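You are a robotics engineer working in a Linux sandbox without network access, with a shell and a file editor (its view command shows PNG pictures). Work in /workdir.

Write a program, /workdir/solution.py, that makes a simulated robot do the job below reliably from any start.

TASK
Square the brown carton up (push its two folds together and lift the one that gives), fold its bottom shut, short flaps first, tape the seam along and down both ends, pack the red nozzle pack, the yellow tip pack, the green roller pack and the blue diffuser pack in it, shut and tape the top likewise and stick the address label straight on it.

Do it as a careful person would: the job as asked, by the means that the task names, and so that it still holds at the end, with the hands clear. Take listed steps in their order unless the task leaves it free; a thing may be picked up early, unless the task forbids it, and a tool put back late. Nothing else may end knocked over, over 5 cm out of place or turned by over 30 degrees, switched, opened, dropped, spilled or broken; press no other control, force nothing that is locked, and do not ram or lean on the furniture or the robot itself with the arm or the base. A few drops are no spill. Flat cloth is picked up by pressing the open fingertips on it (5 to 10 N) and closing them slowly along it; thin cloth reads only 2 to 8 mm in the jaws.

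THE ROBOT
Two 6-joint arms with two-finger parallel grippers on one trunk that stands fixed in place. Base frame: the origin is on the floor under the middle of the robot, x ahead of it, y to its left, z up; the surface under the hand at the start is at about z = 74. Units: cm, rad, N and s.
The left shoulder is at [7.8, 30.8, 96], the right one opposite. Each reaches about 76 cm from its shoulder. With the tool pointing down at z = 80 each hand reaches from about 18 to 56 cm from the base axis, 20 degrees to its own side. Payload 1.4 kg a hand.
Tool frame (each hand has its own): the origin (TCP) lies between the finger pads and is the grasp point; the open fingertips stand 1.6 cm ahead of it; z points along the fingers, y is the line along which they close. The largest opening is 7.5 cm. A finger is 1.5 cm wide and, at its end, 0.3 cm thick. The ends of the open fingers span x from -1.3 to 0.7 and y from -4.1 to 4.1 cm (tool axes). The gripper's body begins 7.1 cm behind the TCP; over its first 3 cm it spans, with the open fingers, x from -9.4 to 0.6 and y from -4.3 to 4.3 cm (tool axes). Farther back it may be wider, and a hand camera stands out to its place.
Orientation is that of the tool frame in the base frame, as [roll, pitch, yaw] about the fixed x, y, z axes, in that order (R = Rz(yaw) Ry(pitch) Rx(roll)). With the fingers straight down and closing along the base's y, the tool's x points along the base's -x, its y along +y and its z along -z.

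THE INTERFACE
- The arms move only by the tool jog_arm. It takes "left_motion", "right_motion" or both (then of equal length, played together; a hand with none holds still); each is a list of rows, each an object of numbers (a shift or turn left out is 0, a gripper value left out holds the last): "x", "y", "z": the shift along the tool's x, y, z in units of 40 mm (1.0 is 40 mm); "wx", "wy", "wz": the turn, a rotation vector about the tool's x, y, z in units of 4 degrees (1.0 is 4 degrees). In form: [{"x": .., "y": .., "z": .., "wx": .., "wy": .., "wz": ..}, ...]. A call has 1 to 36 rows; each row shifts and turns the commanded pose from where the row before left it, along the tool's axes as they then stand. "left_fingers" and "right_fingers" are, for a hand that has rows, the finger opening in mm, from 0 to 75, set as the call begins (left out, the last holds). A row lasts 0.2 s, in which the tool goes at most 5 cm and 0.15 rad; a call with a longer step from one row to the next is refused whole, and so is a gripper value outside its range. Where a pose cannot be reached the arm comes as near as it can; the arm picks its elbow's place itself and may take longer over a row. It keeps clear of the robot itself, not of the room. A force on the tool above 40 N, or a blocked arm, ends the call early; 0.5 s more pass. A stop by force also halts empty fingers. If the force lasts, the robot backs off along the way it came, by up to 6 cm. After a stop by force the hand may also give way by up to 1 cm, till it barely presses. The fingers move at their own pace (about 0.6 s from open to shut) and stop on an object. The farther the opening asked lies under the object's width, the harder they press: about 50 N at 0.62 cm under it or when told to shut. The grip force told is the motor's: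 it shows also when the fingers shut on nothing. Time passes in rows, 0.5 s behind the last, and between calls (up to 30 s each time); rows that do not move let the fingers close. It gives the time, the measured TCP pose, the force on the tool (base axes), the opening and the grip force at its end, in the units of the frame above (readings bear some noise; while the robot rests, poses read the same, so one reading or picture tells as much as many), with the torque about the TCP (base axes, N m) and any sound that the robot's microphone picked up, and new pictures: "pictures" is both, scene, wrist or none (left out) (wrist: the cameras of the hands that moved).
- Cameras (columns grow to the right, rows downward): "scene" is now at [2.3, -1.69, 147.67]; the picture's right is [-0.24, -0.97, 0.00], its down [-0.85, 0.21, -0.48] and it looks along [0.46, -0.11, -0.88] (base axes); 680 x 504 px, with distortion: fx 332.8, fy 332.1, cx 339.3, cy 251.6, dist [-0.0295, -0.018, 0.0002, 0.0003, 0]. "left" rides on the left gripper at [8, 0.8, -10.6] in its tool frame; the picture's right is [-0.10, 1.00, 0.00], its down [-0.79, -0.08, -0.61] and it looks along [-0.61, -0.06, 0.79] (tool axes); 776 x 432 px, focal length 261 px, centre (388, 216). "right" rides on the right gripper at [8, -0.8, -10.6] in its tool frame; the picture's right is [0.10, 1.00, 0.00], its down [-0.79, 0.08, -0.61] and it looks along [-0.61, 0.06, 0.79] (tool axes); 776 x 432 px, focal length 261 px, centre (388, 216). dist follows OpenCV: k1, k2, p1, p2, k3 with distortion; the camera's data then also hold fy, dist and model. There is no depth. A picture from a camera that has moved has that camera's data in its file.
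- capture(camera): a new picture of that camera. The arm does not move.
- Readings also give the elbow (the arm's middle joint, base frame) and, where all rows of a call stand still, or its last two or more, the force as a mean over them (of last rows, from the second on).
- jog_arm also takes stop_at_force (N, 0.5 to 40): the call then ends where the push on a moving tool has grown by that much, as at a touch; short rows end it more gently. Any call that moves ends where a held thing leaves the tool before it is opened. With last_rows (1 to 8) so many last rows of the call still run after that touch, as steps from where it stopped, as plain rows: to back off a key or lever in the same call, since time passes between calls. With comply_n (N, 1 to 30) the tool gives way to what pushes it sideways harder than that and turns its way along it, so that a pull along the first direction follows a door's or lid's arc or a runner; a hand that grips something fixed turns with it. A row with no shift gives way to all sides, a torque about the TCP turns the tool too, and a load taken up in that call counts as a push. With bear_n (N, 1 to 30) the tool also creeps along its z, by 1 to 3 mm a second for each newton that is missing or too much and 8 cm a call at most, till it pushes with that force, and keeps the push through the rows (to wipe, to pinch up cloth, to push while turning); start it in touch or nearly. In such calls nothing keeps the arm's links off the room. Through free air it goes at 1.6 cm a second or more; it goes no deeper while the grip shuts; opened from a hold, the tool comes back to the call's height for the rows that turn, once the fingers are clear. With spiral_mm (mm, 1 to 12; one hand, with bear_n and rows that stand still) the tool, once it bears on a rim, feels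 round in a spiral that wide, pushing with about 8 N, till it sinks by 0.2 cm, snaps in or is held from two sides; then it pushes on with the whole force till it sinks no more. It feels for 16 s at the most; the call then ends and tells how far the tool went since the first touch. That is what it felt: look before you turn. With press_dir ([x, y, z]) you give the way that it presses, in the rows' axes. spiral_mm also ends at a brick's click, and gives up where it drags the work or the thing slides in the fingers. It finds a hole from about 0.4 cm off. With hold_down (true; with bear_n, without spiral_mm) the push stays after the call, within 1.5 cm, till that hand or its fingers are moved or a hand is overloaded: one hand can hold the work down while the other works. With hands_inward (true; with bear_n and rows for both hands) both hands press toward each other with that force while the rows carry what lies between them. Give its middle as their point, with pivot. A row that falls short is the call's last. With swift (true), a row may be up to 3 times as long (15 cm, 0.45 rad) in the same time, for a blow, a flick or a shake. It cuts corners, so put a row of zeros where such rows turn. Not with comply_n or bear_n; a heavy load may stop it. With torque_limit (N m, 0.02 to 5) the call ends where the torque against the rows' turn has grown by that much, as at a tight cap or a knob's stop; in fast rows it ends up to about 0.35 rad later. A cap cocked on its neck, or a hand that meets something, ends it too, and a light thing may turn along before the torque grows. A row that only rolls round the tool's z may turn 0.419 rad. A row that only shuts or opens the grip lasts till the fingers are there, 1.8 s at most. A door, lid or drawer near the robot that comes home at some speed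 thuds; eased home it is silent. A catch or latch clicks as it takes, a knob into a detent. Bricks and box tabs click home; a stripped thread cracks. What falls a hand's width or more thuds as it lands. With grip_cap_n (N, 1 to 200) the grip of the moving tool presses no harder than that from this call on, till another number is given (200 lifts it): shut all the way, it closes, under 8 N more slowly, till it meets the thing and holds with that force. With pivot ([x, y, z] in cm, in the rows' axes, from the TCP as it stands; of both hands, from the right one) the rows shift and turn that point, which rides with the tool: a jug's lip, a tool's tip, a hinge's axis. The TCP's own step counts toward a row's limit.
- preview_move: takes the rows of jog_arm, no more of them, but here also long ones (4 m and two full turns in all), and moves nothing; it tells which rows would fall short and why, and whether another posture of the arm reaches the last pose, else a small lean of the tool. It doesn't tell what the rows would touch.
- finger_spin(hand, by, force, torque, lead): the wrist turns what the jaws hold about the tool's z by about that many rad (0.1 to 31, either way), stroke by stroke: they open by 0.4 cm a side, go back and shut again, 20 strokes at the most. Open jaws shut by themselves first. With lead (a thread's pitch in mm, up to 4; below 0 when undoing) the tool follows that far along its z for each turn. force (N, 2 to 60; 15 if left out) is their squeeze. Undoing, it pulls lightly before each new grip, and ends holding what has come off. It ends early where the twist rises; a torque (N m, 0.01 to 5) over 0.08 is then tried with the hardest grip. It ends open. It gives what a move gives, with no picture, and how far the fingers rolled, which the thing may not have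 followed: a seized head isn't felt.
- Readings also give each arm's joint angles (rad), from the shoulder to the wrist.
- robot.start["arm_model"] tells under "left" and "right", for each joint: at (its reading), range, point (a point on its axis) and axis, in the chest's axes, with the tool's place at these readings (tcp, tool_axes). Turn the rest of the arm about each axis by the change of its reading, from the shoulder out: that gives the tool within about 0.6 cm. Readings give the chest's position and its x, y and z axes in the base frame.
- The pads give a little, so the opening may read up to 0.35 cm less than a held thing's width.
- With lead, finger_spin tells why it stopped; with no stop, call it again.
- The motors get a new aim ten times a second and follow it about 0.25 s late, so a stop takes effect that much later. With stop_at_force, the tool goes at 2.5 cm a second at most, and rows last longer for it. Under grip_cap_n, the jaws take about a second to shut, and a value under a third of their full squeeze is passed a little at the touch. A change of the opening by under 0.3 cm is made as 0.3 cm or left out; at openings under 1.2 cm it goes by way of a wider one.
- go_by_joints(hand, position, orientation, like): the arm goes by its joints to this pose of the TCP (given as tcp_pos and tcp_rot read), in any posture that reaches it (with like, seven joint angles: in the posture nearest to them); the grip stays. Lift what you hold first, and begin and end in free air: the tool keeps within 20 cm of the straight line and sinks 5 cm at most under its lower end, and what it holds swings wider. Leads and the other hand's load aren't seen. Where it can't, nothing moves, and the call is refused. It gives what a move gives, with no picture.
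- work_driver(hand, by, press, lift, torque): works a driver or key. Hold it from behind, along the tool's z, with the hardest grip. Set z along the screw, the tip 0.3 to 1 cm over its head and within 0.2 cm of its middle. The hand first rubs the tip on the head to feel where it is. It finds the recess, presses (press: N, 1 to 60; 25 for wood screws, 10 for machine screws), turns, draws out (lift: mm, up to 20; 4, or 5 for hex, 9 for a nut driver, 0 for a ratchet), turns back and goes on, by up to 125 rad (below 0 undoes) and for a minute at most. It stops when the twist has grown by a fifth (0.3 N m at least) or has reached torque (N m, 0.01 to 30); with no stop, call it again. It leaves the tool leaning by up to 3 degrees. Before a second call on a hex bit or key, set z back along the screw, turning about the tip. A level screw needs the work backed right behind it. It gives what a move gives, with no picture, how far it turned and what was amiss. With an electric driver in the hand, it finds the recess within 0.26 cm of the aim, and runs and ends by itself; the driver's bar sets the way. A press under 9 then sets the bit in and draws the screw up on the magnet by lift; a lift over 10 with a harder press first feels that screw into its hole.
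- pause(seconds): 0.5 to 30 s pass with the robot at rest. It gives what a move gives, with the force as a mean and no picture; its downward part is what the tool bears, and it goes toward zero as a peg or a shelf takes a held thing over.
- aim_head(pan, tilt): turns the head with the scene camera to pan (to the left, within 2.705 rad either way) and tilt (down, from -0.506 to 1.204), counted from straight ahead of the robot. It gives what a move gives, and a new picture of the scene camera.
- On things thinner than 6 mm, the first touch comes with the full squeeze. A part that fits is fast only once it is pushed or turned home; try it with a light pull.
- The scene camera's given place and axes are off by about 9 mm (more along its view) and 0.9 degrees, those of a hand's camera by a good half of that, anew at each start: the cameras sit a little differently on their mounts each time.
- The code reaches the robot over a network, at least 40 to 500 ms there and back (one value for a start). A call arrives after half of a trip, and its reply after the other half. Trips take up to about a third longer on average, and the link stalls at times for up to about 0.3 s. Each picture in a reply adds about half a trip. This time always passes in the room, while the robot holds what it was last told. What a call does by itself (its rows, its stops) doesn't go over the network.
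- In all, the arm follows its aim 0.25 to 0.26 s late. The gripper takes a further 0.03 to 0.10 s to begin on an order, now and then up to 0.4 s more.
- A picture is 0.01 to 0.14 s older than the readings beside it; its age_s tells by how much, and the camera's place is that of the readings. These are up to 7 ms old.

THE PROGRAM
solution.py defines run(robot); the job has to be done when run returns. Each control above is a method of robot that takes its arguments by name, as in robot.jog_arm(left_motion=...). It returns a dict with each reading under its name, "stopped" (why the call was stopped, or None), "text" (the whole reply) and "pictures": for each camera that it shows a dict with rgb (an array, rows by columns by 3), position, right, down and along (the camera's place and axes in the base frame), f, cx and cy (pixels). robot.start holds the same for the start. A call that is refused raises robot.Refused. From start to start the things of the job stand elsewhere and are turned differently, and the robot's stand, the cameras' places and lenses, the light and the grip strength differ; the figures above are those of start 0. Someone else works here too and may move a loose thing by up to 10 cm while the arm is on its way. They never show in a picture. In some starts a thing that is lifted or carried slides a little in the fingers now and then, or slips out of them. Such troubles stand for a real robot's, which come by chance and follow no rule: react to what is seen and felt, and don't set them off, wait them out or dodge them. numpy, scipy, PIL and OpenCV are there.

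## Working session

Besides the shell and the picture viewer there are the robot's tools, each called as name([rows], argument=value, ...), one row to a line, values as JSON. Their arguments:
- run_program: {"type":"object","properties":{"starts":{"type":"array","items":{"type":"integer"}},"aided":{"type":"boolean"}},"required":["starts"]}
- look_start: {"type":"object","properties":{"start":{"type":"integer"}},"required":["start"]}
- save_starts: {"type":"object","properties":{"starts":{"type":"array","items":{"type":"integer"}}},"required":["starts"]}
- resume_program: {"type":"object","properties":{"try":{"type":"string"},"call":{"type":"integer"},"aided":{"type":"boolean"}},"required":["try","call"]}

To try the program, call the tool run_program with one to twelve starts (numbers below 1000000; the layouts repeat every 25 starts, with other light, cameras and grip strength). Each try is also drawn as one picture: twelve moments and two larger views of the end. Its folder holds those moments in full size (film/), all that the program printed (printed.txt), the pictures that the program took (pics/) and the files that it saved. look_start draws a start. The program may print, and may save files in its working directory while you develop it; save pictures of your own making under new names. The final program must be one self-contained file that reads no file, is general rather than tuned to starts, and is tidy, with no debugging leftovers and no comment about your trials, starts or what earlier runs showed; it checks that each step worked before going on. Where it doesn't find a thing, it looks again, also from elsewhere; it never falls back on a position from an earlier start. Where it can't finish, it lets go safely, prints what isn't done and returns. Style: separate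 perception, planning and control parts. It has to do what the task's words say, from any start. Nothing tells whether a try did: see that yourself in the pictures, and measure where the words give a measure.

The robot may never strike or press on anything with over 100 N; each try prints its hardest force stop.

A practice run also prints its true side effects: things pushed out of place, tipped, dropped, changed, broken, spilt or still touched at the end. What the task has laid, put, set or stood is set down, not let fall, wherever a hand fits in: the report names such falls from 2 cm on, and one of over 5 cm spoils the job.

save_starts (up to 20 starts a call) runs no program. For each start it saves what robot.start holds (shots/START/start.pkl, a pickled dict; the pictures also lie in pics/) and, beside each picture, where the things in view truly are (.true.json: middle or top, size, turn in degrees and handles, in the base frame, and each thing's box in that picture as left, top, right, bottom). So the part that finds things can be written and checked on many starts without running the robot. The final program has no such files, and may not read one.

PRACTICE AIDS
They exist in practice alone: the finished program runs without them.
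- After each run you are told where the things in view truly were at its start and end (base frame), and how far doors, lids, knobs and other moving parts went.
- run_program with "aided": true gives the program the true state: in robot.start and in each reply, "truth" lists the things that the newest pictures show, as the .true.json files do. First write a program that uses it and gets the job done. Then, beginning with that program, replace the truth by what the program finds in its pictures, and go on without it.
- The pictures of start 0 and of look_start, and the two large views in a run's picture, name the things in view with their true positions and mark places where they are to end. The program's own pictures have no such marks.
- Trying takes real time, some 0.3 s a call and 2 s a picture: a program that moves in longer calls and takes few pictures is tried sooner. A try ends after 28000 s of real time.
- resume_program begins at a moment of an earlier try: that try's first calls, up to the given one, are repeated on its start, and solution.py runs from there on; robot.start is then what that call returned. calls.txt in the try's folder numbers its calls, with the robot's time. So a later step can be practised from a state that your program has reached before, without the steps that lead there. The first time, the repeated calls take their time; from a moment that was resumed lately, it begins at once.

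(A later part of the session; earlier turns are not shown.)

```bash
cd /workdir && sed -n 1,520p src/e_job.py
```

```text
class Roller:
    """Leads the roller of the gun in the right hand round the box; places are in the box's frame."""

    def __init__(self, arms, box):
        self.arms, self.box = arms, box
        self.roller, self.drift = GUN_ROLLER.copy(), np.zeros(3)

    def gun(self):
        p, R = self.arms.pose("right")
        R = R @ GUN_GRASP.R.T
        return Pose(p + R @ (self.roller - GUN_ROLLER - GUN_GRASP.p), R)

    def place(self):
        return self.box.R.T @ (spot(self.gun(), *GUN_ROLLER) - self.box.p)

    def correct(self, offset):
        """Takes note that the roller truly lies that far from where it was thought to be."""
        self.roller = self.roller + self.gun().R.T @ self.box.R @ offset

    def go(self, along, height, lean, force=(0.0, 0.0), learn=(0.6, 0.0, 0.0)):
        goal = vec(0.0, along, height)
        self.arms.move({"right": taping_pose(self.box, goal + self.drift, lean, self.roller, force)}, step=0.7, turn=4.0)
        self.drift = np.clip(self.drift + vec(*learn) * (goal - self.place()), -3.0, 3.0)


class Job:
    """The steps of the job. Each starts from what is seen, checks its outcome and may be tried again."""

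    def __init__(self, robot):
        self.arms = Arms(robot)
        self.eyes = Eyes(robot, self.arms)
        self.bench = Bench()
        self.station = self.gun_home = self.gun_rest = self.held = None
        self.squeeze, self.slant, self.unfolded, self.fallen, self.taping_places = LIGHT_SQUEEZE, FLAT_FORK, [], [], {}

    # --- Looking, and getting over trouble ---

    def park(self, *sides):
        self.arms.travel({side: PARKED[side] for side in sides or SIDES}, self.bench.blocks())

    def look_round(self):
        self.park()
        self.eyes.calibrate()
        bench, view = self.bench, self.eyes.scene()
        bench.table = find_table(view)
        bench.leaflet = [solid for solid in [find_leaflet(view, bench.table)] if solid]
        self.see_things()
        expect(len(bench.packs) == len(PACKS), "not all packs are found")
        found = self.eyes.find({"carton": lambda view: find_flat_carton(view, bench.table)})
        bench.carton = on_table(*expect(found, "the flat carton is not found")["carton"])
        self.gun_home = bench.gun
        for side in SIDES:
            self.attempt(self.measure_arm, side)

    def measure_arm(self, side):
        """Finds how far an arm truly stands from its readings, by looking at the flat carton from several postures."""
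        carton, shots = self.bench.carton, []
        for pose in expect(plan_views(side, carton, self.bench.blocks()), "a hand cannot look at the carton"):
            self.arms.travel({side: pose}, self.bench.blocks(), keep=4.5)
            shots.append(self.eyes.shot(side))
        self.park()
        self.see_carton()
        expect(alike(carton, self.bench.carton, 0.7, 2.0), "the carton has moved")
        fit = calibrate_arm(side, shots, between(carton, self.bench.carton, 0.5))
        expect(fit.misfit < 0.3 and fit.seen > 0.25, "a hand's camera does not show the carton as it should")
        self.arms.allow_for(side, fit.values[:9])
        self.eyes.mounts[side] = fit.values[9:]

    def see_things(self):
        """Finds the gun, the label and the loose packs; what the carton hides keeps its place. The hands are parked."""
        bench = self.bench
        found = self.eyes.find({"gun": lambda view: find_gun(view, bench.table), "label": lambda view: find_label(view, bench.table)})
        bench.gun = on_table(*found["gun"]) if "gun" in found else expect(bench.gun, "the tape gun is not found")
        bench.label = on_table(*found["label"]) if "label" in found else expect(bench.label, "the label is not found")
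        taken = gun_blocks(bench.gun) + ([bench.solid()] if bench.form is not FLAT else [])
        bench.packs.update(self.eyes.find({name: functools.partial(find_pack, name=name, table=bench.table, taken=taken, fallen=name in self.fallen)
                                           for name in bench.loose}))

    def see_carton(self, form=None, near=None):
        """Finds the carton in a form. Returns the further values of that form."""
        bench = self.bench
        bench.form, bench.carton = form or bench.form, near or bench.carton
        found = self.eyes.find({"carton": lambda view: find_carton(view, bench.table, bench.form, bench.carton)})
        values = expect(found, "the carton is not seen as it should be")["carton"]
        bench.carton = on_table(*values[:3])
        return values[3:]

    def approach(self, goals, fingers=None):
        """Brings the hands up to the carton, and makes sure that it has stayed where it was."""
        before = self.bench.carton
        expect(min(reach_margin(side, goal) for side, goal in goals.items()) > -0.05, "the carton is out of reach")
        self.arms.travel(goals, self.bench.blocks(), keep=2.0)
        self.arms.settle(goals, fingers)
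        self.see_carton()
        expect(alike(before, self.bench.carton, 1.5, 10.0), "the carton has moved")
        self.bench.carton = before

    def free_hands(self, tries=3):
        """Takes the pressure off, backs out of the carton, sets down what is held and parks the hands."""
        arms = self.arms
        try:
            if self.gun_rest and arms.opening("right") < 1.5 or self.held and arms.opening(self.held[0]) < 2.0:
                self.fallen += [self.held[1]] if self.held else []
                self.gun_rest = self.held = None
                arms.load = {side: np.zeros((0, 4)) for side in SIDES}
            arms.move({"left": arms.pose("left"), "right": carrying(arms.pose("right")) if self.gun_rest else arms.pose("right")})
            for side in [side for side in SIDES if not len(arms.load[side])]:
                if 0.6 < arms.opening(side) < 6.5:
                    arms.grip(side, arms.opening(side) + 1.0)
                if clearance(np.r_[arms.point(side), 0.0][None], [self.bench.solid()]) < 0:
                    arms.move({side: shifted(arms.aim[side], 1.5 * UP - 7.0 * arms.aim[side].R[:, 2])}, step=1.5)
                elif arms.opening(side) > 6.5 and arms.point(side)[2] < TABLE + 5.0:
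                    arms.move({side: shifted(arms.aim[side], UP * HOVER)}, step=1.5)
            if self.gun_rest:
                self.park("left")
                self.put_gun()
            if self.held:
                self.put_pack(self.held[-1])
            self.park()
        except Trouble:
            if tries == 1:
                raise
            self.free_hands(tries - 1)

    def attempt(self, step, *arguments, tries=4):
        """Runs a step; after trouble the hands come away and everything is looked at afresh for another try."""
        for left in range(tries, 0, -1):
            try:
                return step(*arguments)
            except Trouble:
                if left == 1:
                    raise
            self.free_hands()
            self.see_things()
            self.see_carton()

    # --- Loose things on the table ---

    def drag(self, frames, presses, force):
        """Drags a flat thing along its frames and a little beyond, for what the fingertips lag; they are over it."""
        arms = self.arms
        frames = frames + [between(frames[0], frames[-1], 1 + 1.0 / max(norm(frames[-1].p - frames[0].p), 4.0))]

        def hands(frame, before, offsets):
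            poses = {}
            for side, press in presses.items():
                way = spot(frame, *press.point) - spot(before, *press.point)
                poses[side] = press_pose(side, shifted(frame, offsets[side]), press, 0.0, force * (0.35 * way / (norm(way) + 0.1) - UP))
            return poses

        arms.move(hands(frames[0], frames[0], dict.fromkeys(presses, np.zeros(3))))
        felt = {side: arms.point(side, finger_edge(-press.camera)) - spot(frames[0], *press.point) for side, press in presses.items()}
        arms.move(together([hands(frame, before, felt) for before, frame in zip(frames, frames[1:])]), step=1.3)
        arms.move({side: [arms.pose(side), shifted(arms.pose(side), UP * 4.0)] for side in presses}, step=1.5)

    def see_pack_below(self, side, name):
        pack = self.bench.packs[name]
        fit = find_pack_below(self.eyes.hand(side), name, pack)
        seen = on_table(*fit.values)
        if trusted(fit) and not alike(seen, pack, 2.5, 20.0):
            self.bench.packs[name] = Pack(*seen, pack.size)
        expect(fit.misfit < 0.3 and alike(seen, pack, 2.5, 20.0), f"the {name} pack has moved")
        return seen

    def lay_packs_flat(self):
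        """Tips over the packs that have landed on end."""
        bench = self.bench
        for name in [name for name, pack in bench.packs.items() if pack.size[2] > 5.0]:
            plan = plan_tipping(bench.packs[name], bench.blocks(name), bench.table)
            if plan:
                side, (start, end) = plan
                self.arms.travel({other(side): PARKED[other(side)], side: start}, bench.blocks(), keep=1.5)
                self.arms.settle({side: start})
                self.arms.move({side: [self.arms.lagging(side, pose) for pose in (end, shifted(end, UP * 4.0))]}, step=0.6)
                self.park()
                self.see_things()

    def take_pack(self, side, name, pick):
        arms, bench = self.arms, self.bench
        pack = bench.packs[name]
        hover = HOVER + pack.size[2] - PACKS[name][2]
        over = pick_pose(pack, pick, hover)
        arms.travel({other(side): PARKED[other(side)], side: over}, bench.blocks())
        arms.settle({side: over}, {side: FULL_OPENING})
        seen = self.see_pack_below(side, name)
        arms.move({side: [arms.lagging(side, pick_pose(seen, pick, height)) for height in (hover - 0.5, 0.0)]}, step=1.2)
        if arms.pose(side).p[2] > TABLE + GRIP_HEIGHT + 0.5:
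            arms.move({side: shifted(arms.aim[side], UP * (TABLE + GRIP_HEIGHT - arms.pose(side).p[2]))})
        if arms.pose(side).p[2] < TABLE + GRIP_HEIGHT + 1.0:
            arms.grip(side, 0.0, 20.0)
        if not 2.2 < arms.opening(side) < 6.6:
            arms.let_go(side, FULL_OPENING)
            arms.move({side: shifted(arms.aim[side], UP * (HOVER + 1.0))}, step=1.5)
            raise Trouble(f"the {name} pack is not in the jaws")
        pick, (length, width, _) = pick._replace(skew=0), pack.size
        hand, body = pick_pose(pack, pick), [spot(pack, end * (length - width) / 2, 0, width / 2) for end in (-1, 1)]
        arms.load[side] = np.array([np.r_[hand.R.T @ (point - hand.p), width / 2] for point in body])
        self.held = side, name, pick, bench.packs.pop(name)
        arms.move({side: shifted(arms.aim[side], UP * HOVER)}, step=1.5)

    def put_pack(self, place):
        arms, bench = self.arms, self.bench
        side, name, pick, _ = self.held
        arms.travel({side: pick_pose(place, pick, HOVER)}, bench.blocks(), keep=1.5)
        arms.move({side: [arms.lagging(side, pick_pose(place, pick, height)) for height in (1.0, -0.5)]})
        bench.packs[name], self.held = place, None
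        arms.let_go(side, min(arms.opening(side) + 2.2, FULL_OPENING))
        arms.move({side: shifted(arms.aim[side], UP * (HOVER + 0.5))}, step=1.8)

    def clear_away(self, needed):
        """Moves the packs out of the room that is needed, to where the left hand can take them later."""
        bench = self.bench
        standing = [box_block(self.station, BOTTOM_UP)]
        self.lay_packs_flat()

        def in_the_way(name):
            pack, earlier = bench.packs[name], list(PACKS)[:list(PACKS).index(name)]
            return (gap_between(pack_block(pack), needed) < -2.0
                    or not plan_pick(name, pack, bench.blocks(name, "carton", *earlier) + standing))

        def moves(names):
            """Ways to set one of them or a neighbour aside, the roomiest first; last, the right hand brings one nearer to the left."""
            beside = [near for near in bench.packs for name in names if 0.0 < norm(bench.packs[near].p - bench.packs[name].p) < 9.5]
            for (side, margin), name in [*itertools.product((("left", 2.8), ("right", 2.8), ("left", 1.3)), names), *itertools.product([("left", 2.8)], beside)]:
                yield side, name, plan_set_aside(side, name, bench.packs[name], bench.blocks(name, "carton"), needed, bench.table, standing, margin)
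            for name in names:
                if not plan_pick(name, bench.packs[name], bench.blocks(name, "carton")):
                    yield "right", name, plan_set_aside("right", name, bench.packs[name], bench.blocks(name, "carton"), [bench.solid()], bench.table, [], 2.8)

        for _ in range(14):
            names = sorted(filter(in_the_way, bench.packs), key=lambda name: norm(bench.packs[name].p - SHOULDER["left"]))
            if not names:
                return
            move = next((move for move in moves(names) if move[2]), None)
            if move:
                side, name, (pick, place) = move
                self.take_pack(side, name, pick)
                self.put_pack(place)
                continue
            pulls = ((name, plan_pull(bench.packs[name], bench.blocks(name, *nudged), bench.table))
                     for nudged in ((), ("carton",)) for name in names[::-1])
            name, (frames, presses) = expect(next((pull for pull in pulls if pull[1]), None), "a pack can be neither taken nor pulled")
            self.pull_pack(name, frames, presses)
        raise Trouble("the packs do not get out of the way")

    def pull_pack(self, name, frames, presses):
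        (side, press), = presses.items()
        over = press_pose(side, frames[0], press, 3.0)
        self.arms.travel({other(side): PARKED[other(side)], side: over}, self.bench.blocks(), keep=2.0)
        self.arms.settle({side: over})
        with contextlib.suppress(Trouble):
            offset = self.see_pack_below(side, name).p - frames[0].p
            frames = [shifted(frame, offset) for frame in frames]
        self.drag(frames, presses, 4.0)
        self.bench.packs[name] = Pack(*frames[-1], self.bench.packs[name].size)
        self.park()
        self.see_things()
        self.see_carton()

    # --- Squaring the carton up ---

    def square_up(self):
        bench = self.bench
        self.station = self.station or expect(plan_station(bench.fixtures(), bench.table), "there is no room to work in")
        for turn in range(8):
            lean = 0.0 if bench.form is FLAT else self.see_tube()
            if lean > 81.0 - turn:
                return
            if lean > 45.0 or self.make_room(0.06 * 1.45 ** turn):
                self.open_out() if bench.form is FLAT else self.bend_again()
        raise Trouble("the carton does not become square")

    def make_room(self, bother):
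        """Clears the packs away; then drags the flat carton towards a better place, or tells that it lies well enough."""
        bench = self.bench
        place = plan_squaring_place(bench.carton, self.station, self.slant, bench.blocks("carton", *PACKS), bench.table, bother)
        stays = expect(place, "there is no room to square the carton") is bench.carton
        self.clear_away(room_needed(self.station) + [flat_block(frame) for frame in sweep(bench.carton, place)]
                        + [block_on(place, (14.0, 21.0, 10.0), x=-2.0, y=FOLD_BRACED + 9.5)])
        if not stays:
            frames, presses = expect(plan_drag(bench.carton, place, bench.blocks("carton"), bench.table), "the carton cannot be dragged")
            self.approach({side: press_pose(side, frames[0], press, 2.8 + 2 * bench.solid().half[2]) for side, press in presses.items()})
            self.drag(frames, presses, 7.0)
            self.see_carton(near=frames[-1])
        return stays

    def see_tube(self):
        """Finds the carton anywhere between flat and square. Returns the angle of its short walls."""
        lean, = self.see_carton()
        if 15.0 < lean < 150.0:
            self.bench.form = tube_form(lean)
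            return lean
        self.see_carton(FLAT)
        return 0.0

    def open_out(self):
        """Pushes the two folds of the flat carton together and lifts the one that gives."""
        arms, carton, slant = self.arms, self.bench.carton, self.slant
        along = carton.R @ LEFT

        def hands(gap, left_height, right_height):
            return {"left": bracing_pose(carton, spot(carton, -0.5, FOLD_BRACED + gap[0], left_height)),
                    "right": fork_pose(carton, spot(carton, -0.5, FOLD_GIVING - gap[1], right_height), slant)}

        def tips():
            return arms.point("left", BRACING_TIP), arms.point("right", FORK_TIP)

        def apart():
            return (arms.pose("left").p - arms.pose("right").p) @ along

        self.approach(hands((2.3, 3.0), 2.5, 2.5), {"right": FORK_OPENING})
        arms.move(hands((2.3, 3.0), -1.3, -1.3), step=0.5)
        left_floor, right_floor = (tip[2] - TABLE for tip in tips())
        expect(max(left_floor, right_floor) < 1.6, "a fingertip does not get down to the table")
        arms.move(together([hands((2.3, 3.0), left_floor + 0.4, right_floor + 0.3), hands((-0.2, -0.7), left_floor + 0.2, right_floor + 0.1)]), step=0.7)
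        braced, giving = (vec(*tip[:2], TABLE + floor) for tip, floor in zip(tips(), (left_floor, right_floor)))
        flat, self.slant = apart(), STEEP_FORK
        for steps in (((4, 0.0), (7, 1.5), (10, 3.0)), ((13, 4.0), (15, 5.5), (15, 7.0)), ((19, 7.0),), ((22, 6.0),)):
            arms.move(together([{"left": bracing_pose(carton, braced, 0, -along * 0.7 * force - UP * 7.0),
                                 "right": fork_pose(carton, giving + UP * lift, slant, along * force - UP * (force * lift / 37 if lift else 2.0))}
                                for force, lift in steps]), step=0.6, turn=2.0)
            if apart() < flat - 2.1:
                break
        self.bench.form = tube_form(40.0)
        expect(apart() < flat - 2.1 and tips()[1][2] > giving[2] + 2.5, "the fold does not give")
        self.bend_over(carton, braced, giving, slant, 40)

    def bend_again(self):
        arms, carton, (lean,) = self.arms, self.bench.carton, self.bench.form.more
        braced, giving = spot(carton, -0.5, FOLD_BRACED + 0.3, 0.3), spot(carton, -0.5, FOLD_GIVING - 0.3, 0.0)
        slant = FLAT_FORK if lean > 45.0 else STEEP_FORK
        self.approach({"left": bracing_pose(carton, braced + carton.R @ vec(0, 2.5, 1.5), lean),
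                       "right": fork_pose(carton, giving + carton.R @ (fold_arc(lean) - LEFT * 3.5), slant)}, {"right": FORK_OPENING})
        arms.move({"left": bracing_pose(carton, braced, lean), "right": fork_pose(carton, giving + carton.R @ fold_arc(lean), slant)})
        self.bend_over(carton, braced, giving, slant, int(lean))

    def bend_over(self, carton, braced, giving, slant, start):
        """Leads the fold that gives well past square and holds it there, so that the card springs back to square."""
        def hands(angle, radius=SHORT_WALL, effort=1.0):
            point = giving + carton.R @ fold_arc(angle, radius)
            push = unit(braced - point) * np.interp(angle, (40, 60, 100, 120), (7, 3.5, 2, 0.5)) - UP * np.interp(angle, (100, 120), (0, 2))
            brace = (carton.R @ -LEFT * np.interp(angle, (40, 60), (5, 2)) - UP * 6.0) * (angle < 118)
            return {"left": bracing_pose(carton, braced + UP * 0.4 * (angle >= 118), angle, brace), "right": fork_pose(carton, point, slant, push * effort)}

        self.arms.move(together([hands(angle) for angle in [*range(start, 114, 10), 117, 122, 128, OVERBEND]]), step=1.2, turn=3.0)
        self.bench.form = tube_form(88.0)
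        self.arms.pause(20.0)
        back = [hands(angle, radius, 0.0)["right"] for angle, radius in ((120, 15), (105, 15), (95, 15.3), (85, 15.5), (75, 16), (65, 18.5))]
        self.arms.move({"right": back}, step=1.4)

    # --- Moving the box ---

    def carry_tube(self, way):
        arms = self.arms
        self.approach({"right": PARKED["right"], "left": way[0]}, {"left": FULL_OPENING})
        level, entered, lifted, nipped = (arms.lagging("left", pose) for pose in way[1:5])
        arms.move({"left": [level, entered]}, step=1.2)
        arms.move({"left": lifted}, fingers={"left": 2.5})
        try:
            arms.move({"left": nipped}, fingers={"left": 0.0}, wait=3, grip_cap_n=200.0)
            held = arms.opening("left") > 0.12
            arms.move({"left": way[5:-1] if held else entered}, step=1.2)
        finally:
            arms.grip("left", FULL_OPENING)
        arms.move({"left": way[-1] if held else way[1::-1]}, step=1.6)
        expect(held, "the flap is not in the jaws")

    def true_up(self):
        """Pushes the standing tube's sharp corners together, past square, so that it springs back to square at the station."""
        bench = self.bench
        frames = sweep(bench.carton, self.station)

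        def hands(frame, *state):
            return {side: cup_pose(side, frame, *state) for side in SIDES}

        self.approach(hands(frames[0], CUP_STAND_OFF), dict.fromkeys(SIDES, FULL_OPENING))
        self.arms.move(together([hands(frames[0], 1.0)] + [hands(frame, 0.0, CUP_FORCE) for frame in frames]), step=1.0, wait=3)
        self.arms.move(together([hands(frames[-1], 1.0), hands(frames[-1], CUP_STAND_OFF)]), step=1.2)
        self.see_carton(near=frames[-1])

    def squeeze_along(self, frames, holds, easing=()):
        """Leads the box through frames between two fingertips; through the last frames the squeeze eases by factors."""
        arms = self.arms

        def hands(frame, gap, effort=0.0):
            return {side: squeeze_pose(side, frame, holds[side], gap, self.squeeze * effort) for side in SIDES}

        self.approach(hands(frames[0], STAND_OFF))
        arms.move(together([hands(frames[0], 0.0), hands(frames[0], 0.0, 1.0)]), step=1.1)
        left, right = (arms.point(side, finger_edge(INWARD[side])) for side in SIDES)
        gap = float(np.clip((left - right) @ frames[0].R @ LEFT / 2 - holds["left"].half, -1.0, 1.0))
        efforts = [1.0] * (len(frames) - len(easing)) + list(easing)
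        arms.move(together([hands(frame, gap, effort) for frame, effort in zip(frames, efforts)]), step=1.1, turn=3.3)
        arms.move(together([hands(frames[-1], gap), hands(frames[-1], STAND_OFF)]), step=1.2)

    def shift_box(self, goal, distance=2.0, angle=6.0, suits=lambda box: True):
        bench = self.bench
        for _ in range(4):
            if alike(bench.carton, goal, distance, angle) and suits(bench.carton):
                return
            beyond = Pose(goal.p, between(bench.carton, goal, 1.06).R)
            place, *way = expect(plan_shift(bench.carton, beyond, bench.form, bench.blocks("carton")), "the box cannot be shifted")
            self.squeeze_along(*way)
            self.see_carton(near=place)
        expect(alike(bench.carton, goal, 2 * distance, 2 * angle), "the box does not come to its place")

    def roll_box(self, plan, roll, form, face, behind=0.0):
        """Rolls the box forward by a plan into a form that shows a face on top; its middle ends that far behind the station."""
        bench = self.bench
        way = plan() if alike(bench.carton, self.station, 16.0, 25.0) else None
        if not way:
            self.shift_box(self.station)
            way = expect(plan(), "the box cannot be rolled")
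        before = bench.form, bench.carton
        try:
            roll(way)
        except Trouble:
            self.free_hands()
        try:
            angles = self.see_carton(form, shifted(self.station, -AHEAD * behind))
            expect(top_face(self.eyes.scene(), bench.solid()) == face and min(angles, default=0) > -22.0, "the box has not rolled")
        except Trouble:
            bench.form, bench.carton = before
            raise

    def roll_squeezed(self, grip, ahead, *outcome):
        """Rolls the box between two fingertips that hold it at grip (x, z), onto the face that lies that far ahead of them."""
        bench = self.bench

        def plan():
            start = Pose(spot(bench.carton, grip[0], 0, grip[1]), bench.carton.R)
            return plan_roll(start, self.station, ahead, bench.solid(), bench.blocks("carton"))

        self.squeeze = FIRM_SQUEEZE
        self.roll_box(plan, lambda way: self.squeeze_along(*way, easing=(0.7, 0.45, 0.2)), *outcome)

    def stand_bottom_up(self):
        bench = self.bench
        self.square_up()
        self.roll_box(lambda: plan_standing_up(bench.carton, self.station, bench.blocks("carton")), self.carry_tube, standing_form(BOTTOM_UP), "open")

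    def lay_over(self):
        self.roll_squeezed((0.0, ROLLING_GRIP), HALF_WIDTH, LYING, "plain", ROLLING_GRIP - BOTTOM_UP / 2)

    def stand_upright(self):
        self.roll_squeezed((ROLLING_GRIP - BOTTOM_UP / 2, HALF_WIDTH), BOTTOM_UP - ROLLING_GRIP, standing_form(UPRIGHT), "open")

    # --- The flaps ---

    def shift_for_taping(self, top, distance, angle, least):
        """Brings the box near to its taping place, till it is at least so fit to be taped."""
        def rating(box):
            return taping_fitness(box, top, self.bench.fixtures(), self.bench.table)

        if top not in self.taping_places or rating(self.taping_places[top]) <= 0:
            place = plan_taping_place(self.station, top, self.bench.fixtures(), self.bench.table)
            self.taping_places[top] = expect(place, "there is no room to tape in")
        self.shift_box(self.taping_places[top], distance, angle, lambda box: rating(box) > least)

    def fold(self, top):
        self.attempt(self.fold_short_flaps, top)
        self.unfolded = list(LONG_FLAPS)
        self.attempt(self.fold_long_flaps, top)

    def fold_short_flaps(self, top):
        """Tucks both short flaps in at once; one that stays behind is folded on its own."""
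        folded = [False, False]
        for turn in range(4):
            self.true_up() if top == BOTTOM_UP and not any(folded) else self.shift_box(self.station, 4.0, 12.0)
            if turn or top == UPRIGHT:
                self.spread_long_flaps(top)
            if any(folded):
                self.fold_flap(top, *SHORT_FLAPS[::-1 if folded[0] else 1])
            felt = self.tuck_short_flaps(top)
            self.park()
            self.see_carton(standing_form(top, len(SHORT_FLAPS)))
            view = self.eyes.scene()
            folded = [angle > TUCKED_ENOUGH and flap_lightness(view, self.bench.carton, top, flap) > -0.5 - 0.15 * turn
                      for angle, flap in zip(felt, SHORT_FLAPS)]
            if all(folded):
                return
        raise Trouble("the short flaps do not stay down")

    def spread_long_flaps(self, top):
        """Bends the long flaps a little outward, since one that leans inward catches the short flaps."""
        ways = expect(plan_spreading(self.bench.carton, top, self.bench.blocks("carton")), "the long flaps cannot be spread")
        self.approach({side: way[0] for side, way in ways.items()})
        self.arms.move({side: way[1:] for side, way in ways.items()})
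        self.arms.pause(3.0)
        self.arms.move({side: way[-3::-1] for side, way in ways.items()}, step=1.6)

    def tuck_short_flaps(self, top):
        """Leads a fingertip along the arc of each short flap, a little ahead of the angle that is felt and the harder the more
        the flap lags, and holds it there till the crease has set. Returns the angles that were reached."""
        arms, box = self.arms, self.bench.carton

        def hands(angles, efforts=0.0, back=0.0):
            return {flap.side: tucking_pose(box, top, flap, angle, effort, back) for flap, angle, effort in zip(SHORT_FLAPS, np.broadcast_to(angles, 2), np.broadcast_to(efforts, 2))}

        def felt():
            return np.array([flap_angle(box, top, flap, arms.point(flap.side)) for flap in SHORT_FLAPS])

        self.approach(hands(0, back=FLAP_STAND_OFF))
        angles, efforts, along = np.full(2, 15.0), np.ones(2), box.R @ LEFT
        arms.move(together([hands(0, back=3.0), hands(0, 0.6), hands(angles, efforts)]), step=0.9)
        box = shifted(box, along * np.mean([(arms.point(side) - spot(pose, *TIP)) @ along for side, pose in hands(angles).items()]))
        deep_moves = 0
        for _ in range(16):
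            efforts = np.clip(efforts * np.where(felt() < angles - 11.0, 1.25, 0.8), 1.0, np.where(felt() > TUCKED_ENOUGH, 1.3, 3.1))
            angles = np.minimum(np.clip(felt(), 8.0, felt().min() + 20.0) + 21.0, TUCKED)
            arms.move(hands(angles, efforts), step=0.8)
            deep_moves += felt().min() > TUCKED_ENOUGH
            if deep_moves == 3:
                arms.pause(15.0)
                break
        reached = felt()
        away = [hands(np.minimum(reached, angle)) for angle in np.arange(TUCKED - 18.0, 25.0, -20.0)]
        arms.move(together(away + [hands(np.minimum(reached, 15.0), back=FLAP_STAND_OFF)]), step=1.6, turn=5.0)
```

```bash
cd /workdir && sed -n 520,860p src/e_job.py
```

```text
        arms.move(together(away + [hands(np.minimum(reached, 15.0), back=FLAP_STAND_OFF)]), step=1.6, turn=5.0)
        return reached

    def fold_long_flaps(self, top):
        """Folds the long flaps in turn. The far one can be seen well, and is folded again if it springs back far."""
        for least in (48.0, 45.0, 40.0, 30.0, 30.0, 30.0):
            if self.unfolded:
                far = len(self.unfolded) == len(LONG_FLAPS)
                self.shift_for_taping(top, 3.5, 11.0, -np.inf)
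                felt = self.fold_flap(top, *LONG_FLAPS[::1 if far else -1])
                seen = self.see_carton(standing_form(top, len(FLAPS) - 1))[len(SHORT_FLAPS)]
                if (seen > least if far else felt):
                    self.unfolded.pop(0)
        expect(not self.unfolded, "a long flap does not stay down")
        self.bench.form = standing_form(top, len(FLAPS))

    def fold_flap(self, top, flap, opposite):
        """Folds one flap flat, pushing the harder the more the fingertip lags, while the other hand braces the box.
        Returns whether the fingertip was felt to end on the flat flap."""
        arms, push, slid = self.arms, 0.0, 0.0
        hands = functools.partial(single_fold, self.bench.carton, top, flap, opposite)
        self.approach(hands(SINGLE_FOLD[0]), {each.side: each.opening for each in (flap, opposite)})
        arms.move(together([hands(step) for step in SINGLE_FOLD[1:3]]), step=0.9)
        for step in SINGLE_FOLD[3:]:
            for _ in range(4):
                arms.move(hands(step, push, slid), step=0.9)
                (inside, above), (braced, _) = (from_hinge(self.bench.carton, top, each, arms.point(each.side)) for each in (flap, opposite))
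                slid = float(np.clip(-0.5 - braced, -2.5, 2.5))
                lag = step[0] + slid - inside
                push = float(np.clip(push + 1.3 * lag / flap.force, -0.7, 1.0))
                if lag < 1.1:
                    break
            push *= 0.7
        folded = 3.0 < inside - slid < 6.7 and -1.5 < above < 3.0
        if folded:
            arms.pause(6.0)
        arms.move(together([hands((*step[:3], 0.0, 0.0), 0.0, slid) for step in SINGLE_FOLD[-2::-1]]), step=1.6, turn=5.0, fingers=dict.fromkeys(SIDES, 0.0))
        return folded

    # --- The tape ---

    def see_gun(self):
        found = self.eyes.find({"gun": lambda view: find_gun(view, self.bench.table)})
        self.bench.gun = on_table(*expect(found, "the tape gun is not found")["gun"])

    def reach_for_gun(self, over, opening):
        """Brings the open right hand over the gun, and makes sure that the gun has stayed where it was."""
        bench = self.bench
        self.arms.travel({"left": PARKED["left"], "right": over}, bench.blocks())
        self.arms.settle({"right": over}, {"right": opening})
        view = self.eyes.scene()
        fit = fit_outline(view, view.evidence("gun"), gun_shape, [(*bench.gun.p[:2], yaw_of(bench.gun.R))], (0.5, 0.5, 3.0))
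        expect(fit.misfit < 0.25 and alike(on_table(*fit.values), bench.gun, 2.0, 15.0), "the tape gun has moved")

    def tow_gun(self, frames, tow):
        arms = self.arms
        self.reach_for_gun(towing_pose(frames[0], tow, HOVER), 6.0)
        arms.move({"right": arms.lagging("right", towing_pose(frames[0], tow))}, step=1.2)
        arms.grip("right", 0.0)
        held = abs(arms.opening("right") - 2.6) < 0.8
        if held:
            arms.move({"right": [towing_pose(frame, tow) for frame in frames]}, step=1.0)
            arms.settle({"right": towing_pose(frames[-1], tow)}, tolerance=0.5)
            self.bench.gun = frames[-1]
        arms.move({"right": arms.pose("right")})
        arms.grip("right", 5.0)
        arms.move({"right": shifted(arms.aim["right"], UP * HOVER)}, step=1.6)
        expect(held, "the gun's handle is not in the jaws")
        self.park()
        self.see_gun()

    def take_gun(self):
        arms, bench = self.arms, self.bench
        for _ in range(3):
            if gun_fitness(bench.gun, bench.blocks("gun")) < 0.02:
                self.tow_gun(*expect(plan_tow_ready(bench.gun, bench.blocks("gun"), bench.table), "the tape gun is out of reach"))
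        self.reach_for_gun(gun_grasp_pose(bench.gun, 7.0), 6.0)
        arms.move({"right": arms.lagging("right", gun_grasp_pose(bench.gun))}, step=1.4)
        arms.grip("right", 0.0)
        if abs(arms.opening("right") - 2.6) > 0.6:
            arms.grip("right", 6.0)
            arms.move({"right": gun_grasp_pose(bench.gun, 7.0)}, step=1.5)
            raise Trouble("the gun's handle is not in the jaws")
        self.gun_rest, bench.gun, arms.load["right"] = bench.gun, None, GUN_IN_HAND
        arms.move({"right": carrying(gun_grasp_pose(self.gun_rest, 8.0))}, step=1.3)

    def put_gun(self):
        arms = self.arms
        high, low, down = (carrying(gun_grasp_pose(self.gun_rest, height)) for height in (8.0, 2.5, 0.0))
        arms.travel({"right": high}, self.bench.blocks())
        arms.move({"right": low}, step=1.5)
        arms.move({"right": [down, gun_grasp_pose(self.gun_rest, -0.3)]}, step=0.5)
        self.bench.gun, self.gun_rest = self.gun_rest, None
        arms.let_go("right", 6.0)
        arms.move({"right": shifted(arms.aim["right"], UP * 7.0)}, step=2.0)

    def lift_left_hand(self):
        self.arms.move({"left": [self.arms.pose("left"), shifted(self.arms.pose("left"), vec(0, 2.0, 4.5))]}, step=1.3)

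    def see_shut_box(self, top):
        """The box with its flaps down, as a view and a frame; the frame stays as it was if the box is not clearly seen."""
        view, bench = self.eyes.scene(), self.bench
        fit = find_carton(view, bench.table, shut_form(top), bench.carton)
        if trusted(fit) and alike(on_table(*fit.values), bench.carton, 5.0, 15.0):
            bench.carton = on_table(*fit.values)
        return view, bench.carton

    def tape(self, top):
        arms, bench = self.arms, self.bench
        self.fold_long_flaps(top)
        self.shift_for_taping(top, 3.5, 8.0, 0.04)
        self.take_gun()
        self.see_carton()
        roller = Roller(arms, bench.carton)
        along, height, lean = LINING_UP
        arms.travel({"right": taping_pose(roller.box, (0, along, top + height), lean, force=(0, 0))}, bench.blocks())
        roller.go(along, top + height, lean, learn=(0.7, 0.7, 0.7))
        fit = find_roller(self.eyes.scene(), roller.gun())
        expect(fit.seen > 0.5 and norm(fit.values[:2]) < 4.0, "the gun does not sit right in the hand")
        roller.correct(roller.box.R.T @ vec(*fit.values[:2], 0))
        self.unfolded = list(LONG_FLAPS)
        self.hold_flaps(top)
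        roller.box = self.see_shut_box(top)[1]
        self.tape_first_end(roller, top)
        self.unfolded = []
        self.tape_seam(roller, top)
        unbroken = self.tape_second_end(roller, top)
        self.lift_left_hand()
        self.park("left")
        self.put_gun()
        self.park()
        seam, end = taped_share(*self.see_shut_box(top), top)
        self.unfolded = list(LONG_FLAPS) if seam < 0.4 else []
        expect(unbroken and seam > 0.8 and end >= 3.0, "the tape does not cover the seam and the ends")
        bench.form = shut_form(top)

    def hold_flaps(self, top):
        """Presses both long flaps down with the open left hand, once its camera has brought it over the gap between them."""
        arms, box, hinge = self.arms, self.bench.carton, top + FLAPS[-1].rise
        self.approach({"left": straddle_pose(box, hinge + 9.0)}, {"left": FULL_OPENING})
        gap = find_flap_gap(self.eyes.hand("left"), box, hinge)
        if gap.seen > 1.15:
            expect(gap.values[1] < 6.3, "a long flap has sprung back too far")
            box = shifted(box, box.R @ AHEAD * gap.values[0])
        arms.move({"left": [arms.lagging("left", straddle_pose(box, hinge + height)) for height in (7.5, 4.5)]})
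        for height, force in ((3.0, 6.0), (1.5, 13.0), (0.3, 18.0)):
            arms.move({"left": straddle_pose(box, hinge + height, force)}, step=0.8)
        expect(-1.5 < arms.point("left")[2] - TABLE - hinge < 2.8, "the long flaps are not held down")
        arms.grip("left", 4.0)

    def tape_first_end(self, roller, top):
        """Sets the tape on the far end and rolls it up to the edge; where it is not heard to unwind, the roller is set anew."""
        start = top - TAPE_DOWN[top] + 0.6
        for aside in (0.0, 1.2, -2.4):
            roller.correct(AHEAD * aside)
            for _ in range(2):
                roller.go(-WALL - 2.0, start, -10, learn=(0.7, 0.6, 0.6))
            self.arms.heard = ""
            for _ in range(2):
                roller.go(-WALL, start, -10, (6.0, 0.0))
                roller.correct(LEFT * (-WALL - roller.place()[1]))
            for height in np.linspace(start, top - 0.5, 4)[1:]:
                roller.go(-WALL, height, -10, (6.0, 0.0))
            roller.go(-WALL - 1.0, top - 0.5, -10)
            if "rip" in self.arms.heard:
                break
        expect("rip" in self.arms.heard, "the tape does not stick to the far end")
        self.arms.heard = ""

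    def tape_seam(self, roller, top):
        arms, bench = self.arms, self.bench
        blocks = bench.blocks("carton") + [box_block(roller.box, top)]
        level = top + ROLLER_RADIUS

        def roll(*steps):
            for along, lean in steps:
                roller.go(along, level, lean, (0.0, -6.0), learn=(0.6, 0.4, 0.0))
                roller.correct(UP * 0.7 * (level - roller.place()[2]))

        for along in (-10.6, -9.8, -9.0):
            roller.go(roller.place()[1], level + 1.7, -10, learn=(0.6, 0.0, 0.6))
            for _ in range(2):
                roller.go(along, level + 1.7, -10, learn=(0.6, 0.6, 0.6))
            roller.go(along, level, -10, (0.0, -6.0))
            if roller.place()[2] > top + 0.2:
                break
        roll((-9.3, -9), (-7.8, -7), (-6.0, -4), (-4.0, 0))
        self.lift_left_hand()
        arms.travel({"left": Pose(vec(42.0, 38.0, 98.0), pointing(55, -70))}, bench.blocks())
        for steps in (((-2.0, 7),), ((0.0, 15), (1.8, 24)), ((4.0, 35), (6.0, 44), (7.5, 52))):
            fit = find_roller_end(self.eyes.scene(), roller.box, roller.place())
            if fit.seen > 0.35 and abs(fit.values[1]) < 1.5:
                roller.correct(fit.values * (0.8, 0.6, 0.0))
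            roll(*steps)
        hold = functools.partial(hold_down_pose, roller.box, top, *plan_hold_down(roller.box, top, roller.roller, bench.fixtures()))
        arms.travel({"left": shifted(hold(), UP * 3.0)}, blocks, keep=2.0)
        for _ in range(3):
            with contextlib.suppress(Trouble):
                for share in (0.4, 0.7, 1.0):
                    arms.move({"left": hold(share * HOLD_DOWN_FORCE)})
                break
        for along in (8.8, 10.0):
            roller.go(along, level, 52, (0.0, -6.0), learn=(0.6, 0.4, 0.0))

    def tape_second_end(self, roller, top):
        """Rolls the tape down the near end and tips the gun till its blade cuts. Returns whether the strip was whole till then."""
        start, end = top - 1.4, top - TAPE_DOWN[top]
        for along, height in ((10.6, top + 2.2), (WALL + 1.5, top + 2.0), (WALL + 1.5, start)):
            roller.go(along, height, 52, learn=(0.6, 0.3, 0.6))
        for _ in range(3):
            roller.go(WALL + 1.2, start, 52, learn=(0.6, 0.3, 0.6))
            roller.go(WALL, start, 52, (-5.0, 0.0))
            before, roller.box = roller.box, self.see_shut_box(top)[1]
            if abs((spot(before, 0, WALL, 0) - roller.box.p) @ roller.box.R @ AHEAD) < 0.7:
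                break
        roller.correct(LEFT * np.clip(WALL - roller.place()[1], -2.0, 2.0))
        unbroken = "snap" not in self.arms.heard
        for height in np.linspace(start, end, 4)[1:]:
            roller.go(WALL, height, 52, (-5.0, 0.0), learn=(0.6, 0.0, 0.4))
        self.arms.heard = ""
        for lean in (42, 34, 27, 20, 14):
            roller.go(WALL, end, lean, (-4.5, 0.0))
            if "snap" in self.arms.heard:
                break
        roller.go(WALL + 3.5, end + 0.6, lean)
        return unbroken

    def return_gun(self):
        bench = self.bench
        for _ in range(3):
            if alike(bench.gun, self.gun_home, 2.0, 12.0):
                return
            frames, tow = expect(plan_tow_home(bench.gun, self.gun_home, bench.blocks("gun"), bench.table), "the gun cannot be put back")
            if alike(bench.gun, frames[-1], 1.2, 5.0):
                break
            self.tow_gun(frames, tow)
        expect(alike(bench.gun, self.gun_home, 4.5, 27.0), "the gun is not back in its place")

    # --- Packing and labelling ---

    def pack(self, name):
        """Puts a pack in its slot. For one that has slipped and is not on the table, the hand's camera looks into the box."""
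        arms, bench = self.arms, self.bench
        self.lay_packs_flat()
        self.shift_box(self.station, 2.5, 8.0)
        if name in bench.packs:
            self.take_pack("left", name, expect(plan_pick(name, bench.packs[name], bench.blocks(name)), f"the {name} pack cannot be taken"))
            self.lower_pack(packing_way(bench.carton, SLOTS[name]))
        else:
            arms.travel({"left": peering_pose(bench.carton)}, bench.blocks(), keep=1.5)
            expect(shows_inside(self.eyes.hand("left"), name, bench.carton), f"the {name} pack is not seen in the box")
        bench.loose.remove(name)

    def lower_pack(self, way):
        arms = self.arms
        arms.travel({"left": way[0]}, self.bench.blocks(), keep=1.5)
        arms.settle({"left": way[0]})
        try:
            arms.move({"left": way[1:-1]}, step=1.3, turn=4.0)
            arms.move({"left": arms.lagging("left", shifted(way[-1], -UP * 0.4))}, step=0.8)
            expect(arms.opening("left") > 2.0, "the pack has slipped")
            expect(arms.pose("left").p[2] < way[-1].p[2] + 4.0, "the pack does not go down into the box")
            self.held = None
            arms.let_go("left", arms.opening("left") + 0.9)
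        finally:
            arms.move({"left": [pose for pose in way[-2:0:-1] if pose.p[2] > arms.pose("left").p[2]] + way[:1]}, step=1.7, turn=5.0)

    def stick_label(self):
        arms, bench = self.arms, self.bench
        for _ in range(3):
            place, pinch = expect(plan_label(bench.label, bench.carton, bench.fixtures("label"), bench.table), "the label cannot be reached")
            if place is bench.carton:
                break
            self.shift_box(place)
        label, box = bench.label, bench.carton
        arms.travel({"right": PARKED["right"], "left": label_pose(label, pinch, -2.5)}, bench.blocks(), keep=2.0)
        arms.settle({"left": label_pose(label, pinch, -2.5)}, {"left": 3.0})
        fit = find_label(self.eyes.scene(), bench.table)
        expect(not trusted(fit) or alike(on_table(*fit.values), label, 1.5, 10.0), "the label has moved")
        arms.move({"left": arms.lagging("left", label_pose(label, pinch, LABEL_OVERLAP))}, step=0.8)
        arms.settle({"left": label_pose(label, pinch, LABEL_OVERLAP)})
        arms.grip("left", 0.0)
        arms.move({"left": [label_pose(label, pinch, LABEL_OVERLAP - back, up) for back, up in ((1.6, 1.0), (4.6, 2.5), (7.0, 4.0), (7.8, 7.0))]}, step=0.8)
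        arms.travel({"left": laying_pose(box, pinch, 0.0, 7.0)}, bench.blocks("carton") + [box_block(box, UPRIGHT + 4.0)], keep=2.0, shut=False)
        for back, height in ((-0.6, 5.0), (-0.3, 3.0), (0.0, 1.2)):
            arms.move({"left": arms.lagging("left", laying_pose(box, pinch, back, height))}, step=0.8)
        dab = plan_dab(box, bench.fixtures())
        arms.travel({"right": dab(0, -3.0, 3.0)}, bench.blocks(), keep=2.0)
        arms.move({"right": dab(0, -3.0, 0.0, 6.0)}, step=0.8)
        arms.move({"left": laying_pose(box, pinch, 0.0, 1.4)}, fingers={"left": 1.5}, wait=3)
        arms.move({"left": [laying_pose(box, pinch, 2.4, 1.6), laying_pose(box, pinch, 7.0, 3.0)]}, step=0.8)
        self.park("left")
        for across, along in ((0, 0.5), (-2.2, 4.0), (2.2, 4.0), (2.2, -4.0), (-2.2, -4.0)):
            arms.move({"right": [shifted(arms.pose("right"), UP * 1.5), dab(across, along, 1.5), dab(across, along, 0.0, 5.0)]}, step=1.0)
        arms.move({"right": shifted(arms.pose("right"), UP * 4.0)}, step=1.5)
        self.park()
        self.see_carton()
        fit = find_stuck_label(self.eyes.scene(), bench.carton)
        expect(trusted(fit) and abs(wrap(fit.values[2] - yaw_of(bench.carton.R), 90)) < 8.0, "the label is not seen straight on the box")

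    def steps(self):
        """The job's steps in their order: what each is called, and what it does."""
        attempt = self.attempt
        return [("finding the things", self.look_round),
                ("squaring the carton up", lambda: attempt(self.square_up, tries=6)),
                ("standing it bottom up", lambda: attempt(self.stand_bottom_up)),
                ("folding its bottom shut", lambda: self.fold(BOTTOM_UP)),
                ("taping its bottom", lambda: attempt(self.tape, BOTTOM_UP)),
                ("laying it over", lambda: attempt(self.lay_over)),
                ("standing it upright", lambda: attempt(self.stand_upright)),
                *[(f"packing the {name} pack", functools.partial(attempt, self.pack, name)) for name in PACKS],
                ("folding its top shut", lambda: self.fold(UPRIGHT)),
                ("taping its top", lambda: attempt(self.tape, UPRIGHT)),
                ("putting the tape gun back", lambda: attempt(self.return_gun)),
                ("sticking the label on", lambda: attempt(self.stick_label, tries=2))]


def run(robot):
    job = Job(robot)
    steps = job.steps()
    for number, (_, step) in enumerate(steps):
        try:
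            step()
        except Exception as trouble:
            print(f"Stopped because {trouble}. Not done: {', '.join(name for name, _ in steps[number:])}.")
                job.free_hands()
            return
    print("The carton is packed, taped and labelled.")
```

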